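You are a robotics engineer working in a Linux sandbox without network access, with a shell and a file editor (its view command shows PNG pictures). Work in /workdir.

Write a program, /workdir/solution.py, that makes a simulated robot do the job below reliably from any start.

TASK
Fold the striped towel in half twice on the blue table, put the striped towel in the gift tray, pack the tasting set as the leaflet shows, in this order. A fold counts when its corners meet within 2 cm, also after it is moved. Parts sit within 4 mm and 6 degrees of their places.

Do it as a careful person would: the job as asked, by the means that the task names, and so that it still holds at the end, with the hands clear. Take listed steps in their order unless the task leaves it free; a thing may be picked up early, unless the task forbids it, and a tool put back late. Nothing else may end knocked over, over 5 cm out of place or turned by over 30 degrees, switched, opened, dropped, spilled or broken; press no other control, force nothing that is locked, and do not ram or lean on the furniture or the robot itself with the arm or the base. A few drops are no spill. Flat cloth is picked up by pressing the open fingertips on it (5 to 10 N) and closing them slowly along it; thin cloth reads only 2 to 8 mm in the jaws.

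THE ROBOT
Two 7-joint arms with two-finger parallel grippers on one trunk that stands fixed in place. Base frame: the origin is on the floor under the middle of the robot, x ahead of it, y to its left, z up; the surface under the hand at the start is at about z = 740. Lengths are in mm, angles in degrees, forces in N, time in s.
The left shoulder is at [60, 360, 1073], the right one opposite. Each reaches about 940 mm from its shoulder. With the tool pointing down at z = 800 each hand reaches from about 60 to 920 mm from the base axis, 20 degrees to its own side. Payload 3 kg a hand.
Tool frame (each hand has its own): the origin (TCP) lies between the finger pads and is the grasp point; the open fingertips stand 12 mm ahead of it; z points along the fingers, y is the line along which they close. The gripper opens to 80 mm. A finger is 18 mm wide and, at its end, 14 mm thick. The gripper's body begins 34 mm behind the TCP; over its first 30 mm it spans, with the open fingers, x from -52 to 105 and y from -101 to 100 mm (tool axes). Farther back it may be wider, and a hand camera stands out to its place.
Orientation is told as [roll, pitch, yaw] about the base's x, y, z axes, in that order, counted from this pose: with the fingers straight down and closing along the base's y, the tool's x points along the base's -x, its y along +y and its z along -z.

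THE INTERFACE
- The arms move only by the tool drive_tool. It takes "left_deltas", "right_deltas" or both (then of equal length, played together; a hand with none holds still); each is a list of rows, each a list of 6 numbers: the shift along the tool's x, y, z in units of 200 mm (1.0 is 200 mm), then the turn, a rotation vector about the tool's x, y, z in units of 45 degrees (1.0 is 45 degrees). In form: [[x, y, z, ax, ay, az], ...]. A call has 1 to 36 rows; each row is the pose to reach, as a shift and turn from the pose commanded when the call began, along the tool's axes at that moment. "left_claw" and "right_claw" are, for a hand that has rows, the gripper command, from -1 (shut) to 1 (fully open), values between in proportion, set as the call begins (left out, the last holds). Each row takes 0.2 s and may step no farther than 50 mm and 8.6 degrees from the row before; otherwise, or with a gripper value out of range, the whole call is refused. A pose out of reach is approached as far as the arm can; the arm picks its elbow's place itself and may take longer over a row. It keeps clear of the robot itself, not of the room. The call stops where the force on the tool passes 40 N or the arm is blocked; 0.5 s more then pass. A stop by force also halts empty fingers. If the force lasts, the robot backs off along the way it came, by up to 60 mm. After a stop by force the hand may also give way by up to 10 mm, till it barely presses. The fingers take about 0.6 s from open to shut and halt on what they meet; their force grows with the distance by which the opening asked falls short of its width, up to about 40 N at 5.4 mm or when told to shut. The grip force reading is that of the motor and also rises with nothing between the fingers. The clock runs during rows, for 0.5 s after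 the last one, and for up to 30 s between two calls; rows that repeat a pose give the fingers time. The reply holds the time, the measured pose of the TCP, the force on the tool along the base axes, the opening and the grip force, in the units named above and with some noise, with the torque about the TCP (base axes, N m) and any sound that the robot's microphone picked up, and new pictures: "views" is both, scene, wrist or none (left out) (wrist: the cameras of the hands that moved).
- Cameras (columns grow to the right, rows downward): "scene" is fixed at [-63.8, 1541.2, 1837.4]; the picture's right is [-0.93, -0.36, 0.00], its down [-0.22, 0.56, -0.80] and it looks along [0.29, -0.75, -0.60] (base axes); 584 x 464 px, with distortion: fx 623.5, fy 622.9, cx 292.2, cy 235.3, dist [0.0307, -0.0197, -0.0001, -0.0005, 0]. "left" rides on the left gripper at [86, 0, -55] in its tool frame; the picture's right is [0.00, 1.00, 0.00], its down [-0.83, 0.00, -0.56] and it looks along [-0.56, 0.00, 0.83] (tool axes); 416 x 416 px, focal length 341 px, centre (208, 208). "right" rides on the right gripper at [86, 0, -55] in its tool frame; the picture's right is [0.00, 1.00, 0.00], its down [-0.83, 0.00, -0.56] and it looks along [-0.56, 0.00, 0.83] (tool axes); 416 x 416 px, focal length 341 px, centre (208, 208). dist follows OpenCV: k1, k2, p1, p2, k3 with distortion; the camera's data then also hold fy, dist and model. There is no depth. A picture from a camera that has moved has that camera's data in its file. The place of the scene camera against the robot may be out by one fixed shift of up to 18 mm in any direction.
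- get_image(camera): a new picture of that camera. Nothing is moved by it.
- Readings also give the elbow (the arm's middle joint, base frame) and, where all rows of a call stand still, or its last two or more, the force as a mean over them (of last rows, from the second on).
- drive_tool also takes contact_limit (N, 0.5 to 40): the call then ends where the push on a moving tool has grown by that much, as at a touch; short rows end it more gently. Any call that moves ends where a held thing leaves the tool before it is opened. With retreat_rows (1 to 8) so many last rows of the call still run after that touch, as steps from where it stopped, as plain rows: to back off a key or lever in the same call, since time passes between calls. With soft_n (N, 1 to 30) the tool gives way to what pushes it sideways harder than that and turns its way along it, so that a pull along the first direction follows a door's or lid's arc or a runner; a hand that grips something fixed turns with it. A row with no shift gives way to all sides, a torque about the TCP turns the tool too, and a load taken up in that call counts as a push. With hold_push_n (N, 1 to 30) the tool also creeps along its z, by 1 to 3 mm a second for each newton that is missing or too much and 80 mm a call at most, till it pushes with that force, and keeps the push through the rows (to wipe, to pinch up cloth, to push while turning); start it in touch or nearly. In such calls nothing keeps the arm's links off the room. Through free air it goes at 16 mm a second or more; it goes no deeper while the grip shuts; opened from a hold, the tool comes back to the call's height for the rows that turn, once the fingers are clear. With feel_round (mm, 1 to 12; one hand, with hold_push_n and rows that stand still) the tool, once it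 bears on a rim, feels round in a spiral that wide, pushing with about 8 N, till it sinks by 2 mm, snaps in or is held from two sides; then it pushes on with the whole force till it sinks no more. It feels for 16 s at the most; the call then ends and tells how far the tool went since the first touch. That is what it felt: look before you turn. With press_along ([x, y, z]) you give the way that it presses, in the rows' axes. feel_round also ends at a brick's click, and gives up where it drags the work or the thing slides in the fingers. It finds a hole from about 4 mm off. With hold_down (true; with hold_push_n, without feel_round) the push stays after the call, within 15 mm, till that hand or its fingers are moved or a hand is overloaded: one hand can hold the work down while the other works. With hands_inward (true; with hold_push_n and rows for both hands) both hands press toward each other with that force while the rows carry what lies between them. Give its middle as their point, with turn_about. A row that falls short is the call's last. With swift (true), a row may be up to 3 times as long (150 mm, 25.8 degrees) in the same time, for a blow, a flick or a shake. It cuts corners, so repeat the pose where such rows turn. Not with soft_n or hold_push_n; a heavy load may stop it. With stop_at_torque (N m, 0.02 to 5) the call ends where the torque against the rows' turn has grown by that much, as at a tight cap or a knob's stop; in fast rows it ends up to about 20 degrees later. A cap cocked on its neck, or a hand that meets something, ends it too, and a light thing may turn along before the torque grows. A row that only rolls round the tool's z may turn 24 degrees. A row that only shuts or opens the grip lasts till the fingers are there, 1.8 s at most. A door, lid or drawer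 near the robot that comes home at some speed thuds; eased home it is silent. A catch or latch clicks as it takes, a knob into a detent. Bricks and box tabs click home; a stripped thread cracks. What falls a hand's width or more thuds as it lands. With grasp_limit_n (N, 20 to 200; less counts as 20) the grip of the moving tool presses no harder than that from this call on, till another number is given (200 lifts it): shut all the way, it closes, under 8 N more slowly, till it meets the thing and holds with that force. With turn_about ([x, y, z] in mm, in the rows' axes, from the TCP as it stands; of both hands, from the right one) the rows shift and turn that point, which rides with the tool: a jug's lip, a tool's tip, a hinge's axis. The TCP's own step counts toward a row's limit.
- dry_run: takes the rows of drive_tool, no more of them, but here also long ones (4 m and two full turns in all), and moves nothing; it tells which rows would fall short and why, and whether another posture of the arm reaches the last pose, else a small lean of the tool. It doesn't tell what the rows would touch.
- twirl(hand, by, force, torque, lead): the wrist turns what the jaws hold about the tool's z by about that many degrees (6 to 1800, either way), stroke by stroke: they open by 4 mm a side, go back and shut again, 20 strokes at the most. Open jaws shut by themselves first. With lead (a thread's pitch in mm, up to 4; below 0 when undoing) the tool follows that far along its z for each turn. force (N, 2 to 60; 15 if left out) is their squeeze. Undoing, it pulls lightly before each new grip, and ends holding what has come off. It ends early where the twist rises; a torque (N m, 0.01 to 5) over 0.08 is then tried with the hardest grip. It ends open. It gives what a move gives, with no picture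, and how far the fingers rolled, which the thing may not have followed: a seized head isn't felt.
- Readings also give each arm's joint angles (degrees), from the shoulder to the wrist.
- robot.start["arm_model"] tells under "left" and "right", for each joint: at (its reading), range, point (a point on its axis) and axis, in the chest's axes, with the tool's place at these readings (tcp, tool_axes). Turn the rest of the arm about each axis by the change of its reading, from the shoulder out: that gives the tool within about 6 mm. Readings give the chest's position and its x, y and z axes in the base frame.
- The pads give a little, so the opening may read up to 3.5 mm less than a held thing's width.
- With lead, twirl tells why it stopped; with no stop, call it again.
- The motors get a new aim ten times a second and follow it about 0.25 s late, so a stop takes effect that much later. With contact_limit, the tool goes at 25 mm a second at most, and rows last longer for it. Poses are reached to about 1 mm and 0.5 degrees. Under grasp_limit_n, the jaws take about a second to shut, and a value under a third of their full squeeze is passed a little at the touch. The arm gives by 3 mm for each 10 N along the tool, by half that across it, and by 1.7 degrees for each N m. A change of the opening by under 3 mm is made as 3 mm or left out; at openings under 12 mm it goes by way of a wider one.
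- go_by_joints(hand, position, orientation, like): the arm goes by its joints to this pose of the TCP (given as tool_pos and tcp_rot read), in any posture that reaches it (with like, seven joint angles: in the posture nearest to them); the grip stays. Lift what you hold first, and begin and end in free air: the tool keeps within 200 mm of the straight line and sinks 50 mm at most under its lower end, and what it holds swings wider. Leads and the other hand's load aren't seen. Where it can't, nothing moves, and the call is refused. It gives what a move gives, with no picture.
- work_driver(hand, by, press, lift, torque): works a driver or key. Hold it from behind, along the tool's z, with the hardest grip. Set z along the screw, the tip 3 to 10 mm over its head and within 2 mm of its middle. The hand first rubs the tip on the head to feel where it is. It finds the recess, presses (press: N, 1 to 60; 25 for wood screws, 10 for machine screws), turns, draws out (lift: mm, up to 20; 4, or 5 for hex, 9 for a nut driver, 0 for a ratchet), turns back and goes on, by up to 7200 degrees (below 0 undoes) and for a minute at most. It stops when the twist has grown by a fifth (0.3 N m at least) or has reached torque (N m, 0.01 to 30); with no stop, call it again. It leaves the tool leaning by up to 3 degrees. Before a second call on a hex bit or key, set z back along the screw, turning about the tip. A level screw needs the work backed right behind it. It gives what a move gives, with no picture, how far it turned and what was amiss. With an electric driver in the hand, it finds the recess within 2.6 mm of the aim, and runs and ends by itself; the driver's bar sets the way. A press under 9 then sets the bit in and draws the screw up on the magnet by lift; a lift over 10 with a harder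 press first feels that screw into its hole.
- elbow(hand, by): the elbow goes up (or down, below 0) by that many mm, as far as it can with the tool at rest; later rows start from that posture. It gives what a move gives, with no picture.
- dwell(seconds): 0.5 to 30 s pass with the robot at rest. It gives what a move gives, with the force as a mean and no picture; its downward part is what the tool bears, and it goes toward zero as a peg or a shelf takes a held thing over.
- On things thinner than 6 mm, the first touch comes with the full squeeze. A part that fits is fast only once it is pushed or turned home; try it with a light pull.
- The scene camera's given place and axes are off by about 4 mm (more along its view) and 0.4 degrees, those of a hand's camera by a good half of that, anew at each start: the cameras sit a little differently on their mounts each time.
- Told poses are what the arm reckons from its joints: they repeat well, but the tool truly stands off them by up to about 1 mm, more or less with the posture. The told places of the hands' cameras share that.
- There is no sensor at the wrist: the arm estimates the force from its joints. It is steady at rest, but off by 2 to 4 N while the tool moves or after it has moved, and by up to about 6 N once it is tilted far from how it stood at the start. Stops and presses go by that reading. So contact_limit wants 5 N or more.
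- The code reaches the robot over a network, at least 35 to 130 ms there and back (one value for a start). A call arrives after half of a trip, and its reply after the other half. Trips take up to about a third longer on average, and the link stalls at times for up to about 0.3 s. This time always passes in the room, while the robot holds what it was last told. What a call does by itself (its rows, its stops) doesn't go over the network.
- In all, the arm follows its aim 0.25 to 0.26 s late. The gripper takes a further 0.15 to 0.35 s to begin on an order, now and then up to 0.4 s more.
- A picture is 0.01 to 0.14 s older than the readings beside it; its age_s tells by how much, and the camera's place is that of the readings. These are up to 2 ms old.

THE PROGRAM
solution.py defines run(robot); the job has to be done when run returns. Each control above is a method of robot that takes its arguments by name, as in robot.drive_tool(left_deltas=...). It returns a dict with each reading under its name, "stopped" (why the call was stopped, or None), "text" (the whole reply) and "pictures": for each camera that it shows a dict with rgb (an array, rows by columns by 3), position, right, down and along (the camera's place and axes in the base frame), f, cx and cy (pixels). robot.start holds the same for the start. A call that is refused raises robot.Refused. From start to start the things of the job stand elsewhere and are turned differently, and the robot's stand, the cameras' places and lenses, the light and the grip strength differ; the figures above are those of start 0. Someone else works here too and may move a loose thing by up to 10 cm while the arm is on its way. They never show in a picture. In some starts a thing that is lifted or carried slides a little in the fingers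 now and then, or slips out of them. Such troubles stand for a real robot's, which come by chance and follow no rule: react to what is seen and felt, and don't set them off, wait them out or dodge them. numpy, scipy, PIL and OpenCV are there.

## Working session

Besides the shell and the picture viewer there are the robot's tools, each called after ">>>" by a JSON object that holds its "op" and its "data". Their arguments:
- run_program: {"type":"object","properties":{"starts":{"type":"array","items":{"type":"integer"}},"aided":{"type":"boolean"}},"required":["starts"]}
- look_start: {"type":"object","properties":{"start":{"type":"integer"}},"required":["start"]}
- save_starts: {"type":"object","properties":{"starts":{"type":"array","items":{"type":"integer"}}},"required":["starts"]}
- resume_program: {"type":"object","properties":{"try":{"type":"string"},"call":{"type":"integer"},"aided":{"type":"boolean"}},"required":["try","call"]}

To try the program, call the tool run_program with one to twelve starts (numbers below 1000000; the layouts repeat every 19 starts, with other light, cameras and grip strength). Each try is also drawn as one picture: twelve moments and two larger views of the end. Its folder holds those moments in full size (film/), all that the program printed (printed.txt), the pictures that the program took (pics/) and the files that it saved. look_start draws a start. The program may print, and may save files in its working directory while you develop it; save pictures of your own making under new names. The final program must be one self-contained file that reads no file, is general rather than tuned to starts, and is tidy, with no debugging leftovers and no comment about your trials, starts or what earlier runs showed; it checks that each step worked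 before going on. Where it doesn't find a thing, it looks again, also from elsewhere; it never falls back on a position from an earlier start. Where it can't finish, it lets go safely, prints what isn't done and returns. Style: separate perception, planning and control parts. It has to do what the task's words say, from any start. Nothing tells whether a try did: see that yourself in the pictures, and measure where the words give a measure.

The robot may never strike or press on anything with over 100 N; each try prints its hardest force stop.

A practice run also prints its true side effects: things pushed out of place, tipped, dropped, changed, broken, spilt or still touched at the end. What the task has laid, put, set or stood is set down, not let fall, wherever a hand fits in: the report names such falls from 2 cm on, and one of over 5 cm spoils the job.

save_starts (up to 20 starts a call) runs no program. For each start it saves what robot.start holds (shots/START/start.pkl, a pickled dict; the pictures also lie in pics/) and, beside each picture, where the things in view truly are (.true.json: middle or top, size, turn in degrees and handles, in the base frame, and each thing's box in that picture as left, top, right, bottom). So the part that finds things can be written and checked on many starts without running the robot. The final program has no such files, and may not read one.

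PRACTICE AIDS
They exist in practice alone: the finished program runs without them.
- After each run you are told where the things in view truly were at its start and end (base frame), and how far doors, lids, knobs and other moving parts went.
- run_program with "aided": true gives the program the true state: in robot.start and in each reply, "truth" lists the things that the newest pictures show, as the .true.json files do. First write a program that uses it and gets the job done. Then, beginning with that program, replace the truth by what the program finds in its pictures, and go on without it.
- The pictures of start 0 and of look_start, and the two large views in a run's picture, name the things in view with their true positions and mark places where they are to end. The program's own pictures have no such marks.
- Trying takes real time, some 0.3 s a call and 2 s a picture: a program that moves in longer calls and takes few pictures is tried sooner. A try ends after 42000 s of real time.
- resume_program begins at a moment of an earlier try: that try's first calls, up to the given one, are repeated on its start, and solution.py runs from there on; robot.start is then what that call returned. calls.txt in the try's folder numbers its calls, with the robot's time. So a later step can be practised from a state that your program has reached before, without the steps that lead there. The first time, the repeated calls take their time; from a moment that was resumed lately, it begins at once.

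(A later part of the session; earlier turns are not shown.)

>>> {"op": "run_program", "data": {"starts": [152,153,154,155,156,157,158,159,160,161,162,163], "aided": true}}

```text
start 152: the program ran to its end; ended at 853 s after 367 calls; force stops 0; side effects: none; picture: runs/042_start152/film.png
truly, at the start (base frame, mm): striped towel middle [460.0, 10.0, 741.0], its own corners [[311.0, 206.0, 741.0], [313.0, -188.0, 742.0], [610.0, -187.0, 741.0], [608.0, 208.0, 741.0]], 98% lying open; blue table top [590.0, 10.0, 740.0], turned -90.0 degrees; gift tray top [540.0, -321.0, 745.0], turned 102.0 degrees; gift tray middle [506.0, -328.0, 752.0], turned 102.0 degrees; tea caddy middle [565.0, 345.0, 772.0], turned -120.0 degrees; tea caddy middle [402.0, 289.0, 772.0], turned -98.0 degrees; tasting cup middle [651.0, 464.0, 765.0], turned -124.0 degrees; cup infuser middle [612.0, 256.0, 760.0], turned 102.0 degrees; cup lid middle [485.0, 499.0, 752.0], turned 132.0 degrees; caddy lid middle [407.0, 363.0, 749.0], turned -93.0 degrees; caddy lid middle [309.0, 261.0, 749.0], turned -114.0 degrees; leaflet middle [809.0, 57.0, 873.0], turned -92.0 degrees; samples carton middle [825.0, -430.0, 805.0], turned -93.0 degrees
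truly, at the end (base frame, mm): striped towel middle [538.0, -319.0, 749.0], its own corners [[432.0, -260.0, 749.0], [434.0, -269.0, 752.0], [434.0, -261.0, 746.0], [433.0, -260.0, 748.0]], 25% lying open; gift tray top [540.0, -321.0, 745.0], turned 102.0 degrees; gift tray middle [507.0, -328.0, 752.0], turned 102.0 degrees; tea caddy middle [399.0, -421.0, 777.0], turned -70.0 degrees; tea caddy middle [367.0, -291.0, 777.0], turned -153.0 degrees; tasting cup middle [384.0, -357.0, 770.0], turned -10.0 degrees; cup infuser middle [383.0, -356.0, 781.0], turned -61.0 degrees; cup lid middle [382.0, -357.0, 807.0], turned 78.0 degrees; caddy lid middle [399.0, -421.0, 803.0], turned 77.0 degrees; caddy lid middle [367.0, -291.0, 803.0], turned -175.0 degrees
truly, parts that move: gummed tape dispenser feed button slides from 0 (shut) to 4 (open) mm: -0 at the start, -0 to -0 on the way, -0 at the end
t149 Trying again: the green caddy is not where it should be.
t212 Trying again: sabotage.
t504 Trying again: sabotage.
t743 Trying again: sabotage.

start 153: the program ran to its end; ended at 965 s after 471 calls; force stops 0; side effects: none; picture: runs/042_start153/film.png
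truly, at the start (base frame, mm): striped towel middle [460.0, -140.0, 741.0], its own corners [[311.0, 56.0, 741.0], [313.0, -338.0, 742.0], [610.0, -337.0, 741.0], [608.0, 58.0, 741.0]], 98% lying open; blue table top [590.0, -140.0, 740.0], turned -90.0 degrees; gift tray top [569.0, -482.0, 745.0], turned 96.0 degrees; gift tray middle [535.0, -485.0, 752.0], turned 96.0 degrees; tea caddy middle [594.0, 139.0, 772.0], turned -131.0 degrees; tea caddy middle [678.0, 169.0, 772.0], turned 79.0 degrees; tasting cup middle [502.0, 146.0, 765.0], turned 145.0 degrees; cup lid middle [479.0, 307.0, 752.0], turned 155.0 degrees; caddy lid middle [410.0, 215.0, 749.0], turned -90.0 degrees; caddy lid middle [417.0, 137.0, 749.0], turned -88.0 degrees; leaflet middle [814.0, -119.0, 873.0], turned -91.0 degrees
truly, at the end (base frame, mm): striped towel middle [565.0, -476.0, 749.0], its own corners [[468.0, -403.0, 749.0], [468.0, -413.0, 751.0], [470.0, -402.0, 746.0], [469.0, -401.0, 748.0]], 26% lying open; blue table top [590.0, -140.0, 740.0], turned -90.0 degrees; gift tray top [569.0, -482.0, 745.0], turned 96.0 degrees; gift tray middle [535.0, -485.0, 752.0], turned 96.0 degrees; tea caddy middle [417.0, -564.0, 777.0], turned -106.0 degrees; tea caddy middle [403.0, -431.0, 777.0], turned -79.0 degrees; tasting cup middle [410.0, -498.0, 770.0], turned 7.0 degrees; cup infuser middle [410.0, -498.0, 781.0], turned -42.0 degrees; cup lid middle [410.0, -499.0, 807.0], turned -19.0 degrees; caddy lid middle [417.0, -564.0, 803.0], turned -100.0 degrees; caddy lid middle [403.0, -431.0, 803.0], turned 93.0 degrees; gummed tape dispenser feed button middle [589.0, 705.0, 885.0], slid to -0.0 (shut 0.0, open 4.0); gummed tape dispenser power switch middle [588.0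, 790.0, 900.0], turned to 70.0 degrees (shut 0.0, open 70.0)
truly, parts that move: gummed tape dispenser feed button slides from 0 (shut) to 4 (open) mm: -0 at the start, -0 to -0 on the way, -0 at the end; gummed tape dispenser power switch turns from 0 (shut) to 70 (open) degrees: 70 at the start, 70 to 70 on the way, 70 at the end
t326 Trying again: the red caddy is not where it should be.
t427 Trying again: sabotage.
t584 Trying again: sabotage.
t705 Trying again: sabotage.

start 154: the program ran to its end; ended at 677 s after 301 calls; force stops 0; side effects: none; picture: runs/042_start154/film.png
truly, at the start (base frame, mm): striped towel middle [543.0, 77.0, 741.0], its own corners [[394.0, 273.0, 741.0], [397.0, -121.0, 742.0], [693.0, -119.0, 741.0], [690.0, 275.0, 741.0]], 98% lying open; blue table top [690.0, 60.0, 740.0], turned -90.0 degrees; gift tray top [589.0, -308.0, 745.0], turned 82.0 degrees; gift tray middle [555.0, -304.0, 752.0], turned 82.0 degrees; tea caddy middle [617.0, 555.0, 772.0], turned 28.0 degrees; tea caddy middle [761.0, 228.0, 772.0], turned 46.0 degrees; tasting cup middle [635.0, 384.0, 765.0], turned 33.0 degrees; cup infuser middle [739.0, 389.0, 760.0], turned -13.0 degrees; cup lid middle [530.0, 530.0, 752.0], turned -148.0 degrees; caddy lid middle [540.0, 430.0, 749.0], turned -70.0 degrees; caddy lid middle [517.0, 330.0, 749.0], turned -98.0 degrees; leaflet middle [921.0, 46.0, 873.0], turned -89.0 degrees; samples carton middle [925.0, -380.0, 805.0], turned -93.0 degrees
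truly, at the end (base frame, mm): striped towel middle [586.0, -303.0, 749.0], its own corners [[505.0, -214.0, 749.0], [505.0, -221.0, 752.0], [506.0, -214.0, 746.0], [506.0, -213.0, 748.0]], 26% lying open; blue table top [690.0, 60.0, 740.0], turned -90.0 degrees; gift tray top [589.0, -308.0, 745.0], turned 82.0 degrees; gift tray middle [556.0, -304.0, 752.0], turned 82.0 degrees; tea caddy middle [422.0, -352.0, 777.0], turned 136.0 degrees; tea caddy middle [440.0, -222.0, 777.0], turned 57.0 degrees; tasting cup middle [431.0, -287.0, 770.0], turned -50.0 degrees; cup infuser middle [431.0, -287.0, 781.0], turned -90.0 degrees; cup lid middle [431.0, -287.0, 807.0], turned 111.0 degrees; caddy lid middle [422.0, -352.0, 803.0], turned -84.0 degrees; caddy lid middle [440.0, -222.0, 803.0], turned -79.0 degrees
truly, parts that move: gummed tape dispenser feed button slides from 0 (shut) to 4 (open) mm: -0 at the start, -0 to -0 on the way, -0 at the end; gummed tape dispenser power switch turns from 0 (shut) to 70 (open) degrees: 70 at the start, 70 to 70 on the way, 70 at the end
t263 Trying again: sabotage.
t441 Trying again: a pose is out of reach.
t516 Trying again: sabotage.

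start 155: the program ran to its end; ended at 1174 s after 543 calls; force stops 2, the hardest at 44 N; side effects: none; picture: runs/042_start155/film.png
truly, at the start (base frame, mm): striped towel middle [510.0, -90.0, 741.0], its own corners [[361.0, 106.0, 741.0], [363.0, -288.0, 742.0], [660.0, -287.0, 741.0], [658.0, 108.0, 741.0]], 98% lying open; blue table top [640.0, -90.0, 740.0], turned -90.0 degrees; gift tray top [531.0, -505.0, 745.0], turned -107.0 degrees; gift tray middle [563.0, -515.0, 752.0], turned -107.0 degrees; tea caddy middle [681.0, 223.0, 772.0], turned 96.0 degrees; tea caddy middle [605.0, 367.0, 772.0], turned 143.0 degrees; tasting cup middle [552.0, 183.0, 765.0], turned 32.0 degrees; cup infuser middle [382.0, 297.0, 760.0], turned 85.0 degrees; cup lid middle [706.0, 382.0, 752.0], turned 126.0 degrees; caddy lid middle [506.0, 289.0, 749.0], turned -94.0 degrees; caddy lid middle [466.0, 153.0, 749.0], turned -107.0 degrees; leaflet middle [861.0, -34.0, 873.0], turned -89.0 degrees; samples carton middle [875.0, -530.0, 805.0], turned -93.0 degrees
truly, at the end (base frame, mm): striped towel middle [521.0, -510.0, 749.0], its own corners [[447.0, -413.0, 749.0], [444.0, -421.0, 752.0], [449.0, -415.0, 746.0], [448.0, -414.0, 748.0]], 26% lying open; gift tray top [531.0, -505.0, 745.0], turned -107.0 degrees; gift tray middle [564.0, -515.0, 752.0], turned -107.0 degrees; tea caddy middle [702.0, -490.0, 777.0], turned 120.0 degrees; tea caddy middle [665.0, -614.0, 777.0], turned -46.0 degrees; tasting cup middle [685.0, -553.0, 770.0], turned 77.0 degrees; cup infuser middle [685.0, -554.0, 781.0], turned 136.0 degrees; cup lid middle [686.0, -553.0, 807.0], turned -26.0 degrees; caddy lid middle [702.0, -490.0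, 803.0], turned -176.0 degrees; caddy lid middle [665.0, -614.0, 803.0], turned 43.0 degrees; gummed tape dispenser feed button middle [638.0, 755.0, 885.0], slid to -0.0 (shut 0.0, open 4.0)
truly, parts that move: gummed tape dispenser feed button slides from 0 (shut) to 4 (open) mm: -0 at the start, -0 to -0 on the way, -0 at the end
t220 Trying again: sabotage.
t278 Trying again: stopped in row 1 (right hand): the force on the tool passed its limit at 44 N (the readings are from after the stop).
t333 Trying again: stopped in row 2 (right hand): the force on the tool passed its limit at 40 N (the readings are from after the stop).
t780 Trying again: sabotage.
t1005 Trying again: sabotage.

start 156: the program ran to its end; ended at 811 s after 412 calls; force stops 0; side effects: none; picture: runs/042_start156/film.png
truly, at the start (base frame, mm): striped towel middle [505.0, -68.0, 741.0], its own corners [[346.0, 121.0, 741.0], [368.0, -273.0, 742.0], [664.0, -257.0, 741.0], [643.0, 136.0, 744.0]], 100% lying open; blue table top [690.0, -90.0, 740.0], turned -90.0 degrees; gift tray top [621.0, -470.0, 745.0], turned 68.0 degrees; gift tray middle [590.0, -457.0, 752.0], turned 68.0 degrees; tea caddy middle [648.0, 158.0, 772.0], turned -125.0 degrees; tea caddy middle [740.0, 321.0, 772.0], turned 109.0 degrees; tasting cup middle [838.0, 192.0, 765.0], turned 115.0 degrees; cup infuser middle [656.0, 290.0, 760.0], turned -70.0 degrees; cup lid middle [568.0, 438.0, 752.0], turned -112.0 degrees; caddy lid middle [508.0, 283.0, 749.0], turned -110.0 degrees; caddy lid middle [521.0, 174.0, 749.0], turned -105.0 degrees
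truly, at the end (base frame, mm): striped towel middle [619.0, -471.0, 749.0], its own corners [[572.0, -359.0, 751.0], [569.0, -378.0, 753.0], [558.0, -364.0, 746.0], [558.0, -368.0, 748.0]], 26% lying open; blue table top [690.0, -90.0, 740.0], turned -90.0 degrees; gift tray top [622.0, -470.0, 745.0], turned 68.0 degrees; gift tray middle [590.0, -457.0, 752.0], turned 68.0 degrees; tea caddy middle [448.0, -469.0, 777.0], turned -136.0 degrees; tea caddy middle [499.0, -347.0, 777.0], turned 81.0 degrees; tasting cup middle [473.0, -409.0, 770.0], turned 151.0 degrees; cup infuser middle [473.0, -409.0, 781.0], turned -29.0 degrees; cup lid middle [473.0, -409.0, 807.0], turned -145.0 degrees; caddy lid middle [448.0, -469.0, 803.0], turned -130.0 degrees; caddy lid middle [499.0, -347.0, 803.0], turned -101.0 degrees
t241 Trying again: stopped in row 8 (right hand): the held thing left the tool.
t327 Trying again: stopped in row 6 (right hand): the held thing left the tool.
t406 Trying again: stopped in row 5 (right hand): the held thing left the tool.
t611 Trying again: sabotage.
t689 Trying again: the cup lid is not where it should be.
t741 Trying again: the cup lid is not where it should be.

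start 157: the program ran to its end; ended at 658 s after 307 calls; force stops 0; side effects: none; picture: runs/042_start157/film.png
truly, at the start (base frame, mm): striped towel middle [474.0, 38.0, 741.0], its own corners [[324.0, 233.0, 741.0], [329.0, -161.0, 742.0], [625.0, -158.0, 741.0], [620.0, 237.0, 741.0]], 100% lying open; blue table top [590.0, 10.0, 740.0], turned -90.0 degrees; gift tray top [464.0, -413.0, 745.0], turned 13.0 degrees; gift tray middle [456.0, -379.0, 752.0], turned 13.0 degrees; tea caddy middle [704.0, 325.0, 772.0], turned 44.0 degrees; tea caddy middle [341.0, 479.0, 772.0], turned 10.0 degrees; tasting cup middle [553.0, 326.0, 765.0], turned -46.0 degrees; cup infuser middle [634.0, 477.0, 760.0], turned -109.0 degrees; cup lid middle [517.0, 471.0, 752.0], turned 14.0 degrees; caddy lid middle [438.0, 369.0, 749.0], turned -83.0 degrees; caddy lid middle [405.0, 253.0, 749.0], turned -80.0 degrees; samples carton middle [825.0, -430.0, 805.0], turned -93.0 degrees; leaflet middle [773.0, -5.0, 873.0], turned -89.0 degrees
truly, at the end (base frame, mm): striped towel middle [463.0, -412.0, 749.0], its own corners [[522.0, -306.0, 749.0], [514.0, -308.0, 752.0], [518.0, -305.0, 746.0], [520.0, -305.0, 747.0]], 26% lying open; gift tray top [464.0, -413.0, 745.0], turned 13.0 degrees; gift tray middle [457.0, -380.0, 752.0], turned 13.0 degrees; tea caddy middle [366.0, -271.0, 777.0], turned -87.0 degrees; tea caddy middle [494.0, -242.0, 777.0], turned -115.0 degrees; tasting cup middle [429.0, -257.0, 770.0], turned -133.0 degrees; cup infuser middle [430.0, -257.0, 781.0], turned 89.0 degrees; cup lid middle [432.0, -257.0, 807.0], turned -149.0 degrees; caddy lid middle [366.0, -271.0, 803.0], turned 131.0 degrees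; caddy lid middle [494.0, -242.0, 803.0], turned -42.0 degrees
t266 Trying again: sabotage.
t328 Trying again: a pose is out of reach.
t452 Trying again: sabotage.

start 158: the program ran to its end; ended at 851 s after 413 calls; force stops 0; side effects: none; picture: runs/042_start158/film.png
truly, at the start (base frame, mm): striped towel middle [550.0, -78.0, 741.0], its own corners [[409.0, 124.0, 741.0], [396.0, -270.0, 742.0], [692.0, -281.0, 741.0], [706.0, 114.0, 741.0]], 99% lying open; blue table top [690.0, -90.0, 740.0], turned -90.0 degrees; gift tray top [614.0, -442.0, 745.0], turned 175.0 degrees; gift tray middle [611.0, -476.0, 752.0], turned 175.0 degrees; tea caddy middle [688.0, 319.0, 772.0], turned 148.0 degrees; tea caddy middle [731.0, 169.0, 772.0], turned 85.0 degrees; tasting cup middle [617.0, 225.0, 765.0], turned 20.0 degrees; cup infuser middle [557.0, 390.0, 760.0], turned -173.0 degrees; cup lid middle [779.0, 264.0, 752.0], turned -161.0 degrees; caddy lid middle [514.0, 283.0, 749.0], turned -107.0 degrees; caddy lid middle [525.0, 195.0, 749.0], turned -95.0 degrees
truly, at the end (base frame, mm): striped towel middle [609.0, -444.0, 748.0], its own corners [[696.0, -358.0, 749.0], [688.0, -358.0, 752.0], [695.0, -361.0, 746.0], [697.0, -361.0, 748.0]], 26% lying open; blue table top [690.0, -90.0, 740.0], turned -90.0 degrees; gift tray top [614.0, -442.0, 745.0], turned 175.0 degrees; gift tray middle [611.0, -476.0, 752.0], turned 175.0 degrees; tea caddy middle [666.0, -607.0, 777.0], turned 65.0 degrees; tea caddy middle [536.0, -598.0, 777.0], turned 8.0 degrees; tasting cup middle [602.0, -603.0, 770.0], turned -57.0 degrees; cup infuser middle [602.0, -603.0, 781.0], turned 90.0 degrees; cup lid middle [603.0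, -603.0, 807.0], turned 116.0 degrees; caddy lid middle [666.0, -607.0, 803.0], turned -166.0 degrees; caddy lid middle [536.0, -598.0, 803.0], turned -74.0 degrees; gummed tape dispenser feed button middle [688.0, 755.0, 885.0], slid to -0.0 (shut 0.0, open 4.0)
truly, parts that move: gummed tape dispenser feed button slides from 0 (shut) to 4 (open) mm: -0 at the start, -0 to -0 on the way, -0 at the end
t165 Trying again: the green caddy is not where it should be.
t280 Trying again: sabotage.
t433 Trying again: stopped in row 8 (right hand): the held thing left the tool.
t529 Trying again: sabotage.
t567 Trying again: the red lid is not where it should be.
t618 Trying again: the red lid is not where it should be.

start 159: the program ran to its end; ended at 1472 s after 564 calls; force stops 5, the hardest at 42 N; side effects: none; picture: runs/042_start159/film.png
truly, at the start (base frame, mm): striped towel middle [510.0, -40.0, 741.0], its own corners [[361.0, 156.0, 741.0], [363.0, -238.0, 742.0], [660.0, -237.0, 741.0], [658.0, 158.0, 741.0]], 98% lying open; blue table top [640.0, -40.0, 740.0], turned -90.0 degrees; gift tray top [487.0, -448.0, 745.0], turned -3.0 degrees; gift tray middle [489.0, -414.0, 752.0], turned -3.0 degrees; tea caddy middle [756.0, 239.0, 772.0], turned 131.0 degrees; tea caddy middle [406.0, 446.0, 772.0], turned 97.0 degrees; cup infuser middle [614.0, 254.0, 760.0], turned 91.0 degrees; cup lid middle [839.0, 297.0, 752.0], turned -2.0 degrees; caddy lid middle [505.0, 350.0, 749.0], turned -94.0 degrees; caddy lid middle [455.0, 198.0, 749.0], turned -71.0 degrees; leaflet middle [857.0, -82.0, 873.0], turned -86.0 degrees
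truly, at the end (base frame, mm): striped towel middle [493.0, -450.0, 749.0], its own corners [[581.0, -367.0, 749.0], [573.0, -367.0, 752.0], [578.0, -366.0, 746.0], [580.0, -367.0, 748.0]], 26% lying open; blue table top [640.0, -40.0, 740.0], turned -90.0 degrees; gift tray top [490.0, -449.0, 745.0], turned -4.0 degrees; gift tray middle [492.0, -415.0, 752.0], turned -4.0 degrees; tea caddy middle [435.0, -284.0, 777.0], turned -11.0 degrees; tea caddy middle [565.0, -295.0, 778.0], turned -113.0 degrees; tasting cup middle [499.0, -290.0, 770.0], turned 31.0 degrees; cup infuser middle [614.0, 254.0, 760.0], turned 91.0 degrees; cup lid middle [839.0, 297.0, 752.0], turned -2.0 degrees; caddy lid middle [435.0, -284.0, 803.0], turned -83.0 degrees; caddy lid middle [541.0, -294.0, 787.0], turned 80.0 degrees
truly, parts that move: gummed tape dispenser feed button slides from 0 (shut) to 4 (open) mm: -0 at the start, -0 to -0 on the way, -0 at the end
t142 Trying again: the green caddy is not where it should be.
t182 Trying again: sabotage.
t344 Trying again: sabotage.
t624 Trying again: the red lid is not in its seat.
t688 Trying again: the red lid is not in its seat.
t740 Trying again: the red lid is not in its seat.
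t796 Trying again: the red lid is not in its seat.
t848 Trying again: the red lid is not in its seat.
t906 Trying again: the red lid is not in its seat.
t1004 Trying again: the red lid does not go in.
t1023 Trying again: the red lid is not where it should be.
t1071 Trying again: the red lid is not where it should be.
t1377 Trying again: the red lid is not where it should be.
t1423 Trying again: the red lid is not where it should be.
t1464 Trying again: the red lid is not where it should be.
t1464 Stopped: the red lid could not be handled. Not done: pack the tasting set, check the result.

start 160: the program ran to its end; ended at 954 s after 398 calls; force stops 0; side effects: none; picture: runs/042_start160/film.png
truly, at the start (base frame, mm): striped towel middle [477.0, 18.0, 741.0], its own corners [[335.0, 219.0, 741.0], [324.0, -175.0, 742.0], [620.0, -184.0, 741.0], [632.0, 211.0, 741.0]], 100% lying open; blue table top [640.0, 10.0, 740.0], turned -90.0 degrees; gift tray top [589.0, -349.0, 745.0], turned 161.0 degrees; gift tray middle [578.0, -381.0, 752.0], turned 161.0 degrees; tea caddy middle [467.0, 522.0, 772.0], turned -82.0 degrees; tea caddy middle [739.0, 451.0, 772.0], turned 6.0 degrees; tasting cup middle [534.0, 423.0, 765.0], turned 84.0 degrees; cup infuser middle [724.0, 305.0, 760.0], turned 120.0 degrees; cup lid middle [366.0, 265.0, 752.0], turned -17.0 degrees; caddy lid middle [410.0, 359.0, 749.0], turned -104.0 degrees; caddy lid middle [563.0, 264.0, 749.0], turned -72.0 degrees; leaflet middle [864.0, 36.0, 873.0], turned -93.0 degrees; samples carton middle [875.0, -430.0, 805.0], turned -93.0 degrees
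truly, at the end (base frame, mm): striped towel middle [563.0, -361.0, 752.0], its own corners [[632.0, -262.0, 749.0], [625.0, -267.0, 753.0], [630.0, -265.0, 746.0], [631.0, -265.0, 748.0]], 23% lying open; gift tray middle [580.0, -383.0, 752.0], turned 162.0 degrees; tea caddy middle [603.0, -525.0, 777.0], turned 145.0 degrees; tea caddy middle [476.0, -481.0, 777.0], turned 8.0 degrees; tasting cup middle [539.0, -505.0, 770.0], turned -106.0 degrees; cup lid middle [366.0, 265.0, 752.0], turned -17.0 degrees; caddy lid middle [410.0, 359.0, 749.0], turned -104.0 degrees; caddy lid middle [563.0, 264.0, 749.0], turned -72.0 degrees
t223 Trying again: the red caddy is not where it should be.
t270 Trying again: sabotage.
t524 Trying again: sabotage.
t565 Trying again: the cup is not where it should be.
t605 Trying again: the cup is not where it should be.
t648 Trying again: the cup is not where it should be.
t696 Trying again: the jaws missed the cup.
t739 Trying again: the cup is not where it should be.
t782 Trying again: the cup is not where it should be.
t824 Trying again: the cup is not where it should be.
t864 Trying again: the cup is not where it should be.
t907 Trying again: the cup is not where it should be.
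t948 Trying again: the cup is not where it should be.
t950 Stopped: the cup could not be handled. Not done: pack the tasting set, check the result.

start 161: the program ran to its end; ended at 1188 s after 538 calls; force stops 0; side effects: none; picture: runs/042_start161/film.png
truly, at the start (base frame, mm): striped towel middle [510.0, 10.0, 741.0], its own corners [[361.0, 206.0, 741.0], [363.0, -188.0, 742.0], [660.0, -187.0, 741.0], [658.0, 208.0, 741.0]], 98% lying open; blue table top [640.0, 10.0, 740.0], turned -90.0 degrees; gift tray top [538.0, -367.0, 745.0], turned -87.0 degrees; gift tray middle [572.0, -365.0, 752.0], turned -87.0 degrees; tea caddy middle [561.0, 301.0, 772.0], turned 159.0 degrees; tea caddy middle [667.0, 430.0, 772.0], turned 61.0 degrees; tasting cup middle [654.0, 307.0, 765.0], turned 111.0 degrees; cup infuser middle [372.0, 396.0, 760.0], turned 171.0 degrees; cup lid middle [535.0, 427.0, 752.0], turned 172.0 degrees; caddy lid middle [449.0, 398.0, 749.0], turned -87.0 degrees; caddy lid middle [423.0, 310.0, 749.0], turned -94.0 degrees; leaflet middle [813.0, 10.0, 873.0], turned -100.0 degrees; samples carton middle [875.0, -430.0, 805.0], turned -93.0 degrees
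truly, at the end (base frame, mm): striped towel middle [531.0, -373.0, 748.0], its own corners [[435.0, -301.0, 749.0], [433.0, -311.0, 751.0], [435.0, -300.0, 746.0], [435.0, -300.0, 748.0]], 26% lying open; blue table top [640.0, 10.0, 740.0], turned -90.0 degrees; gift tray top [539.0, -367.0, 745.0], turned -87.0 degrees; gift tray middle [573.0, -365.0, 752.0], turned -87.0 degrees; tea caddy middle [695.0, -292.0, 777.0], turned 22.0 degrees; tea caddy middle [703.0, -424.0, 777.0], turned -18.0 degrees; tasting cup middle [698.0, -358.0, 770.0], turned 156.0 degrees; cup infuser middle [698.0, -358.0, 781.0], turned -102.0 degrees; cup lid middle [697.0, -358.0, 807.0], turned -159.0 degrees; caddy lid middle [695.0, -292.0, 803.0], turned -24.0 degrees; caddy lid middle [703.0, -424.0, 803.0], turned -59.0 degrees
t171 Trying again: the green caddy is not where it should be.
t202 Trying again: the green caddy is not where it should be.
t234 Trying again: the green caddy is not where it should be.
t271 Trying again: the green caddy is not where it should be.
t302 Trying again: the green caddy is not where it should be.
t334 Trying again: the green caddy is not where it should be.
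t371 Trying again: the green caddy is not where it should be.
t402 Trying again: the green caddy is not where it should be.
t551 Trying again: sabotage.
t661 Trying again: the cup is not where it should be.
t874 Trying again: sabotage.
t1064 Trying again: sabotage.

start 162: the program ran to its end; ended at 736 s after 305 calls; force stops 0; side effects: none; picture: runs/042_start162/film.png
truly, at the start (base frame, mm): striped towel middle [593.0, 26.0, 741.0], its own corners [[461.0, 234.0, 741.0], [430.0, -159.0, 742.0], [725.0, -183.0, 741.0], [757.0, 211.0, 741.0]], 100% lying open; blue table top [690.0, 10.0, 740.0], turned -90.0 degrees; gift tray top [576.0, -385.0, 745.0], turned -63.0 degrees; gift tray middle [607.0, -369.0, 752.0], turned -63.0 degrees; tea caddy middle [883.0, 359.0, 772.0], turned 12.0 degrees; tea caddy middle [644.0, 496.0, 772.0], turned 168.0 degrees; tasting cup middle [769.0, 434.0, 765.0], turned 79.0 degrees; cup infuser middle [404.0, 291.0, 760.0], turned 53.0 degrees; cup lid middle [418.0, 462.0, 752.0], turned -25.0 degrees; caddy lid middle [621.0, 375.0, 749.0], turned -79.0 degrees; caddy lid middle [523.0, 284.0, 749.0], turned -108.0 degrees; leaflet middle [901.0, 35.0, 873.0], turned -89.0 degrees
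truly, at the end (base frame, mm): striped towel middle [580.0, -393.0, 749.0], its own corners [[461.0, -371.0, 749.0], [465.0, -379.0, 752.0], [462.0, -373.0, 746.0], [462.0, -373.0, 748.0]], 26% lying open; blue table top [690.0, 10.0, 740.0], turned -90.0 degrees; gift tray top [582.0, -382.0, 745.0], turned -63.0 degrees; gift tray middle [612.0, -367.0, 752.0], turned -63.0 degrees; tea caddy middle [697.0, -252.0, 777.0], turned 46.0 degrees; tea caddy middle [715.0, -305.0, 778.0], turned 86.0 degrees; tasting cup middle [769.0, 434.0, 765.0], turned 79.0 degrees; cup infuser middle [404.0, 291.0, 760.0], turned 53.0 degrees; cup lid middle [418.0, 462.0, 752.0], turned -25.0 degrees; caddy lid middle [621.0, 375.0, 749.0], turned -79.0 degrees; caddy lid middle [523.0, 284.0, 749.0], turned -108.0 degrees
truly, parts that move: gummed tape dispenser power switch turns from 0 (shut) to 70 (open) degrees: 70 at the start, 70 to 70 on the way, 70 at the end
t245 Trying again: the red caddy is not where it should be.
t291 Trying again: sabotage.
t339 Trying again: the fingers met something at the red caddy.
t386 Trying again: the fingers met something at the red caddy.
t442 Trying again: the fingers met something at the red caddy.
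t488 Trying again: the fingers met something at the red caddy.
t535 Trying again: the fingers met something at the red caddy.
t581 Trying again: the fingers met something at the red caddy.
t635 Trying again: the fingers met something at the red caddy.
t681 Trying again: the fingers met something at the red caddy.
t727 Trying again: the fingers met something at the red caddy.
t729 Stopped: the red caddy could not be handled. Not done: pack the tasting set, check the result.

start 163: the program ran to its end; ended at 1110 s after 329 calls; force stops 0; side effects: none; picture: runs/042_start163/film.png
truly, at the start (base frame, mm): striped towel middle [450.0, 78.0, 741.0], its own corners [[311.0, 282.0, 741.0], [293.0, -112.0, 742.0], [589.0, -127.0, 741.0], [608.0, 268.0, 741.0]], 99% lying open; blue table top [590.0, 60.0, 740.0], turned -90.0 degrees; gift tray middle [441.0, -345.0, 752.0], turned 44.0 degrees; tea caddy middle [547.0, 452.0, 772.0], turned 1.0 degrees; tea caddy middle [662.0, 378.0, 772.0], turned 50.0 degrees; tasting cup middle [488.0, 353.0, 765.0], turned -84.0 degrees; cup infuser middle [306.0, 402.0, 760.0], turned -2.0 degrees; cup lid middle [645.0, 552.0, 752.0], turned 75.0 degrees; caddy lid middle [389.0, 412.0, 749.0], turned -80.0 degrees; caddy lid middle [394.0, 333.0, 749.0], turned -91.0 degrees; samples carton middle [825.0, -380.0, 805.0], turned -93.0 degrees; leaflet middle [797.0, 105.0, 873.0], turned -84.0 degrees
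truly, at the end (base frame, mm): striped towel middle [468.0, -366.0, 749.0], its own corners [[468.0, -245.0, 749.0], [462.0, -250.0, 752.0], [467.0, -246.0, 746.0], [468.0, -246.0, 748.0]], 26% lying open; blue table top [590.0, 60.0, 740.0], turned -90.0 degrees; gift tray middle [441.0, -345.0, 752.0], turned 44.0 degrees; tea caddy middle [306.0, -300.0, 777.0], turned -126.0 degrees; tea caddy middle [662.0, 378.0, 772.0], turned 50.0 degrees; tasting cup middle [488.0, 353.0, 765.0], turned -84.0 degrees; cup infuser middle [306.0, 402.0, 760.0], turned -2.0 degrees; cup lid middle [645.0, 552.0, 752.0], turned 75.0 degrees; caddy lid middle [389.0, 412.0, 749.0], turned -80.0 degrees; caddy lid middle [394.0, 333.0, 749.0], turned -91.0 degrees
truly, parts that move: gummed tape dispenser feed button slides from 0 (shut) to 4 (open) mm: -0 at the start, -0 to -0 on the way, -0 at the end
t146 Trying again: the green caddy is not where it should be.
t186 Trying again: a pose is out of reach.
t239 Trying again: a pose is out of reach.
t335 Trying again: a pose is out of reach.
t431 Trying again: a pose is out of reach.
t527 Trying again: a pose is out of reach.
t622 Trying again: a pose is out of reach.
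t716 Trying again: a pose is out of reach.
t812 Trying again: a pose is out of reach.
t905 Trying again: a pose is out of reach.
t1000 Trying again: a pose is out of reach.
t1094 Trying again: a pose is out of reach.
t1097 Stopped: the green caddy could not be handled. Not done: pack the tasting set, check the result.
```

```bash
cd /workdir; echo 163; grep -B4 -A22 "t146\|not where" runs/042_start163/log.txt | grep -v "find_parts\|free_hands" | head -24 | cut -c1-330; echo 161; grep -m1 -B5 -A14 "not where" runs/042_start161/log.txt | grep -v "free_hands"| cut -c1-220; for s in 154 157; do echo $s; grep -B3 -A2 "PRINT.*out of reach" runs/042_start$s/log.txt | cut -c1-330; done
```

```text
163
140.1 #62 > pick green caddy (left yaw -9 pitch 0 cost 0)
143.5 #64   confirm green caddy [546.7 451.9   0. ] tilt 0.0 sc 0.92 moved 0.5 TRUE tea caddy d[0.3, 0.1, 0.0] tilt 0 
145.1 #65   MOVED tea caddy [547.0, 452.0, 772.0] [560.0, 511.0, 772.0] tilt 0 [array([547., 452., 827.])] ['move', 'pick', 'pack']
145.8 #66   MOVED tea caddy [560.0, 511.0, 772.0] [565.0, 533.0, 772.0] tilt 0 [array([547., 452., 827.])] ['stay', 'look', 'confirm']
145.8 #66 PRINT Trying again: the green caddy is not where it should be.
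156.8 #72   spot green caddy c[567 533  32] t0 dir 0 sc 0.54 TRUE tea caddy d[-1.5, -0.1, 0.0] tilt 0 (5.5s)
156.8 #72 > pick green caddy (left yaw -1 pitch 0 cost 0)
167.6 #74   confirm green caddy [565.4 532.5   0. ] tilt 0.0 sc 0.89 moved 1.3 TRUE tea caddy d[-0.4, 0.5, 0.0] tilt 0 
169.5 #76   confirm green caddy [565.1 532.8   0. ] tilt 0.0 sc 0.83 moved 0.4 TRUE tea caddy d[-0.1, 0.2, 0.0] tilt 0 
172.4 #78   feel False z 49.7 off [-0.1, 0.0, -0.3] j [0, 129, 0, 23, -19] 
174.1 #79 SABOTAGE green caddy towel
186.4 #81   !  ['left hand out of reach, approached as far as the arm can: row 23 (row 23: the arm is stretched; short by 23.0 mm and 1.0 degrees)'] [([520.7, -204.9, 832.2], [47, 76, 13, 27, -14, 97, -1])] ['move', 'travel', 'pack', 'keep_at']
186.4 #81 PRINT Trying again: a pose is out of reach.
188.2 #82 > set_down left [528.0, -120.0, 740.0]
191.0 #84   measure_held green caddy [ 519.3 -103.6   27.8] tilt 20.6 sc 0.94 moved [0.7, -0.3, 0.3] TRUE tea caddy d[0.8, -0.2, 0.3] tilt 20 
194.0 #85   feel True z 50.6 off [1.2, 0.2, 5.3] j [16, 94, -18, 43, -9] 
198.7 #89 > pick green caddy (left yaw -66 pitch 0 cost 0)
201.0 #91   confirm green caddy [ 527.6 -118.5    0. ] tilt 0.0 sc 0.88 moved 1.0 TRUE tea caddy d[0.4, -0.5, 0.0] tilt 0 
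203.0 #93   confirm green caddy [ 527.9 -118.7    0. ] tilt 0.0 sc 0.89 moved 0.4 TRUE tea caddy d[0.1, -0.3, 0.0] tilt 0 
205.9 #95   feel False z 49.2 off [-0.7, -0.1, -0.8] j [16, 97, -18, 39, -9] 
207.6 #96 > insert (left yaw -130 pitch 0 cost 1)
212.2 #98   measure_held green caddy [ 282.  -328.    83.1] tilt 0.2 sc 0.93 moved [-0.3, -1.2, -0.2] TRUE tea caddy d[1.0, -1.1, -0.1] tilt 0 
212.2 #98   measure_seat [ 305.3 -299.5] sup 1.00 
217.4 #101   feel True z 54.2 off [-0.1, 0.3, 3.8] j [47, 84, -51, 56, -34] 
161
152.3 #70 > set_down left [564.0, 114.0, 740.0]
155.2 #72   measure_held green caddy [564.2 113.7  21.7] tilt 0.5 sc 0.73 moved [0.1, -0.0, 0.0] TRUE tea caddy d[-0.0, 0.5, 0.3] tilt 0 
158.0 #73   feel True z 49.8 off [0.6, -0.1, 5.1] j [8, 123, -9, 26, -13] 
160.1 #75 > pick green caddy (right yaw 63 pitch 0 cost 0)
168.8 #78   confirm green caddy [564.6 114.    0. ] tilt 0.0 sc 0.97 moved 0.4 TRUE tea caddy d[0.4, 1.0, 0.0] tilt 0 
170.8 #80 PRINT Trying again: the green caddy is not where it should be.
185.5 #87   find_parts cup [655 306] 0.77; red lid [424 308] 0.75; green caddy [565 114] 0.75 (1.2s)
185.5 #87   spot green caddy c[565 114  32] t0 dir 0 sc 0.50 TRUE tea caddy d[0.2, 0.7, 0.0] tilt 0 (3.9s)
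185.5 #87 > pick green caddy (right yaw 63 pitch 0 cost 0)
200.7 #90   confirm green caddy [564.4 113.7   0. ] tilt 0.0 sc 0.97 moved 0.7 TRUE tea caddy d[0.6, 1.3, 0.0] tilt 0 
202.5 #92 PRINT Trying again: the green caddy is not where it should be.
217.2 #99   find_parts cup [655 306] 0.77; red lid [424 308] 0.75; green caddy [565 114] 0.74 (1.3s)
217.2 #99   spot green caddy c[564 114  32] t0 dir 0 sc 0.54 TRUE tea caddy d[0.5, 0.6, 0.0] tilt 0 (4.4s)
217.2 #99 > pick green caddy (right yaw 63 pitch 0 cost 0)
232.7 #102   confirm green caddy [564.4 113.9   0. ] tilt 0.0 sc 0.92 moved 0.6 TRUE tea caddy d[0.6, 1.1, 0.0] tilt 0 
234.5 #104 PRINT Trying again: the green caddy is not where it should be.
248.4 #110   straighten left [-6, -38, 0, 152, 0, 65, 0]
154
434.4 #183   feel False z 17.1 off [0.6, 0.1, 0.2] j [-3, 129, -3, 32, -15] 
436.1 #184 SABOTAGE green lid towel
441.0 #185   !  ['left hand out of reach, approached as far as the arm can: row 20 (row 20: the arm is stretched; short by 13.0 mm and 0.0 degrees)'] [([601.8, -210.8, 802.1], [43, 78, 11, 30, -11, 76, 0])] ['move', 'travel', 'pack', 'keep_at']
441.0 #185 PRINT Trying again: a pose is out of reach.
441.0 #185 > free_hands
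442.8 #186 > set_down left [600.0, -84.0, 740.0]
157
317.0 #151   feel False z 41.9 off [-0.1, 0.2, 0.9] j [2, 137, -3, 18, -17] 
318.5 #152 SABOTAGE cup towel
328.1 #154   !  ['left hand out of reach, approached as far as the arm can: row 21 (row 21: the arm is stretched; short by 7.0 mm and 0.0 degrees)'] [([464.3, -332.3, 849.3], [56, 79, 14, 22, -14, 80, 0])] ['move', 'travel', 'pack', 'keep_at']
328.1 #154 PRINT Trying again: a pose is out of reach.
328.1 #154 > free_hands
329.8 #155 > set_down left [420.0, -102.0, 740.0]
```

```bash
cd /workdir; ls; wc -l src/*; ls dev; ls runs | tail -20
```

```text
__pycache__
dev
pics
runs
shots
solution.py
src
start0
tmp
   68 src/a_head.py
   64 src/b_view.py
  117 src/c_fit.py
  117 src/d_table.py
   75 src/e_tray.py
  271 src/f_parts.py
  119 src/g_scene.py
  437 src/h_plan.py
  112 src/i_rig.py
  469 src/j_job.py
 1849 total
base0.py
base1.py
build.sh
c1.py
c2.py
c3.py
c4.py
c5.py
c6.py
c7.py
cloth.py
col.py
ds.py
dslib.py
e1.py
e10.py
e11.py
e12.py
e13.py
e14.py
e15.py
e16.py
e2.py
e20.py
e21.py
e22.py
e23.py
e24.py
e3.py
e4.py
e5.py
e6.py
e7.py
e8.py
e9.py
ed.py
keys.py
keys_gen.py
lib.py
logs.sh
map.py
mont.py
p1.py
page.py
rec.sh
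rect.py
shots.py
sum20.py
t1.py
t10.py
t11.py
t12.py
t13.py
t14.py
t15.py
t16.py
t2.py
t3.py
t4.py
t5.py
t6.py
t7.py
t8.py
t9.py
util.py
v1.py
v2.py
v3.py
v4.py
v5.py
wrap.py
x_cloth.py
x_drop.py
x_feel.py
x_hand.py
x_look.py
x_pack.py
x_page.py
x_scoop.py
x_snag.py
x_survey.py
x_txt.py
040_start145
040_start146
040_start147
040_start148
040_start149
040_start150
040_start151
041_start147
042_start152
042_start153
042_start154
042_start155
042_start156
042_start157
042_start158
042_start159
042_start160
042_start161
042_start162
042_start163
```

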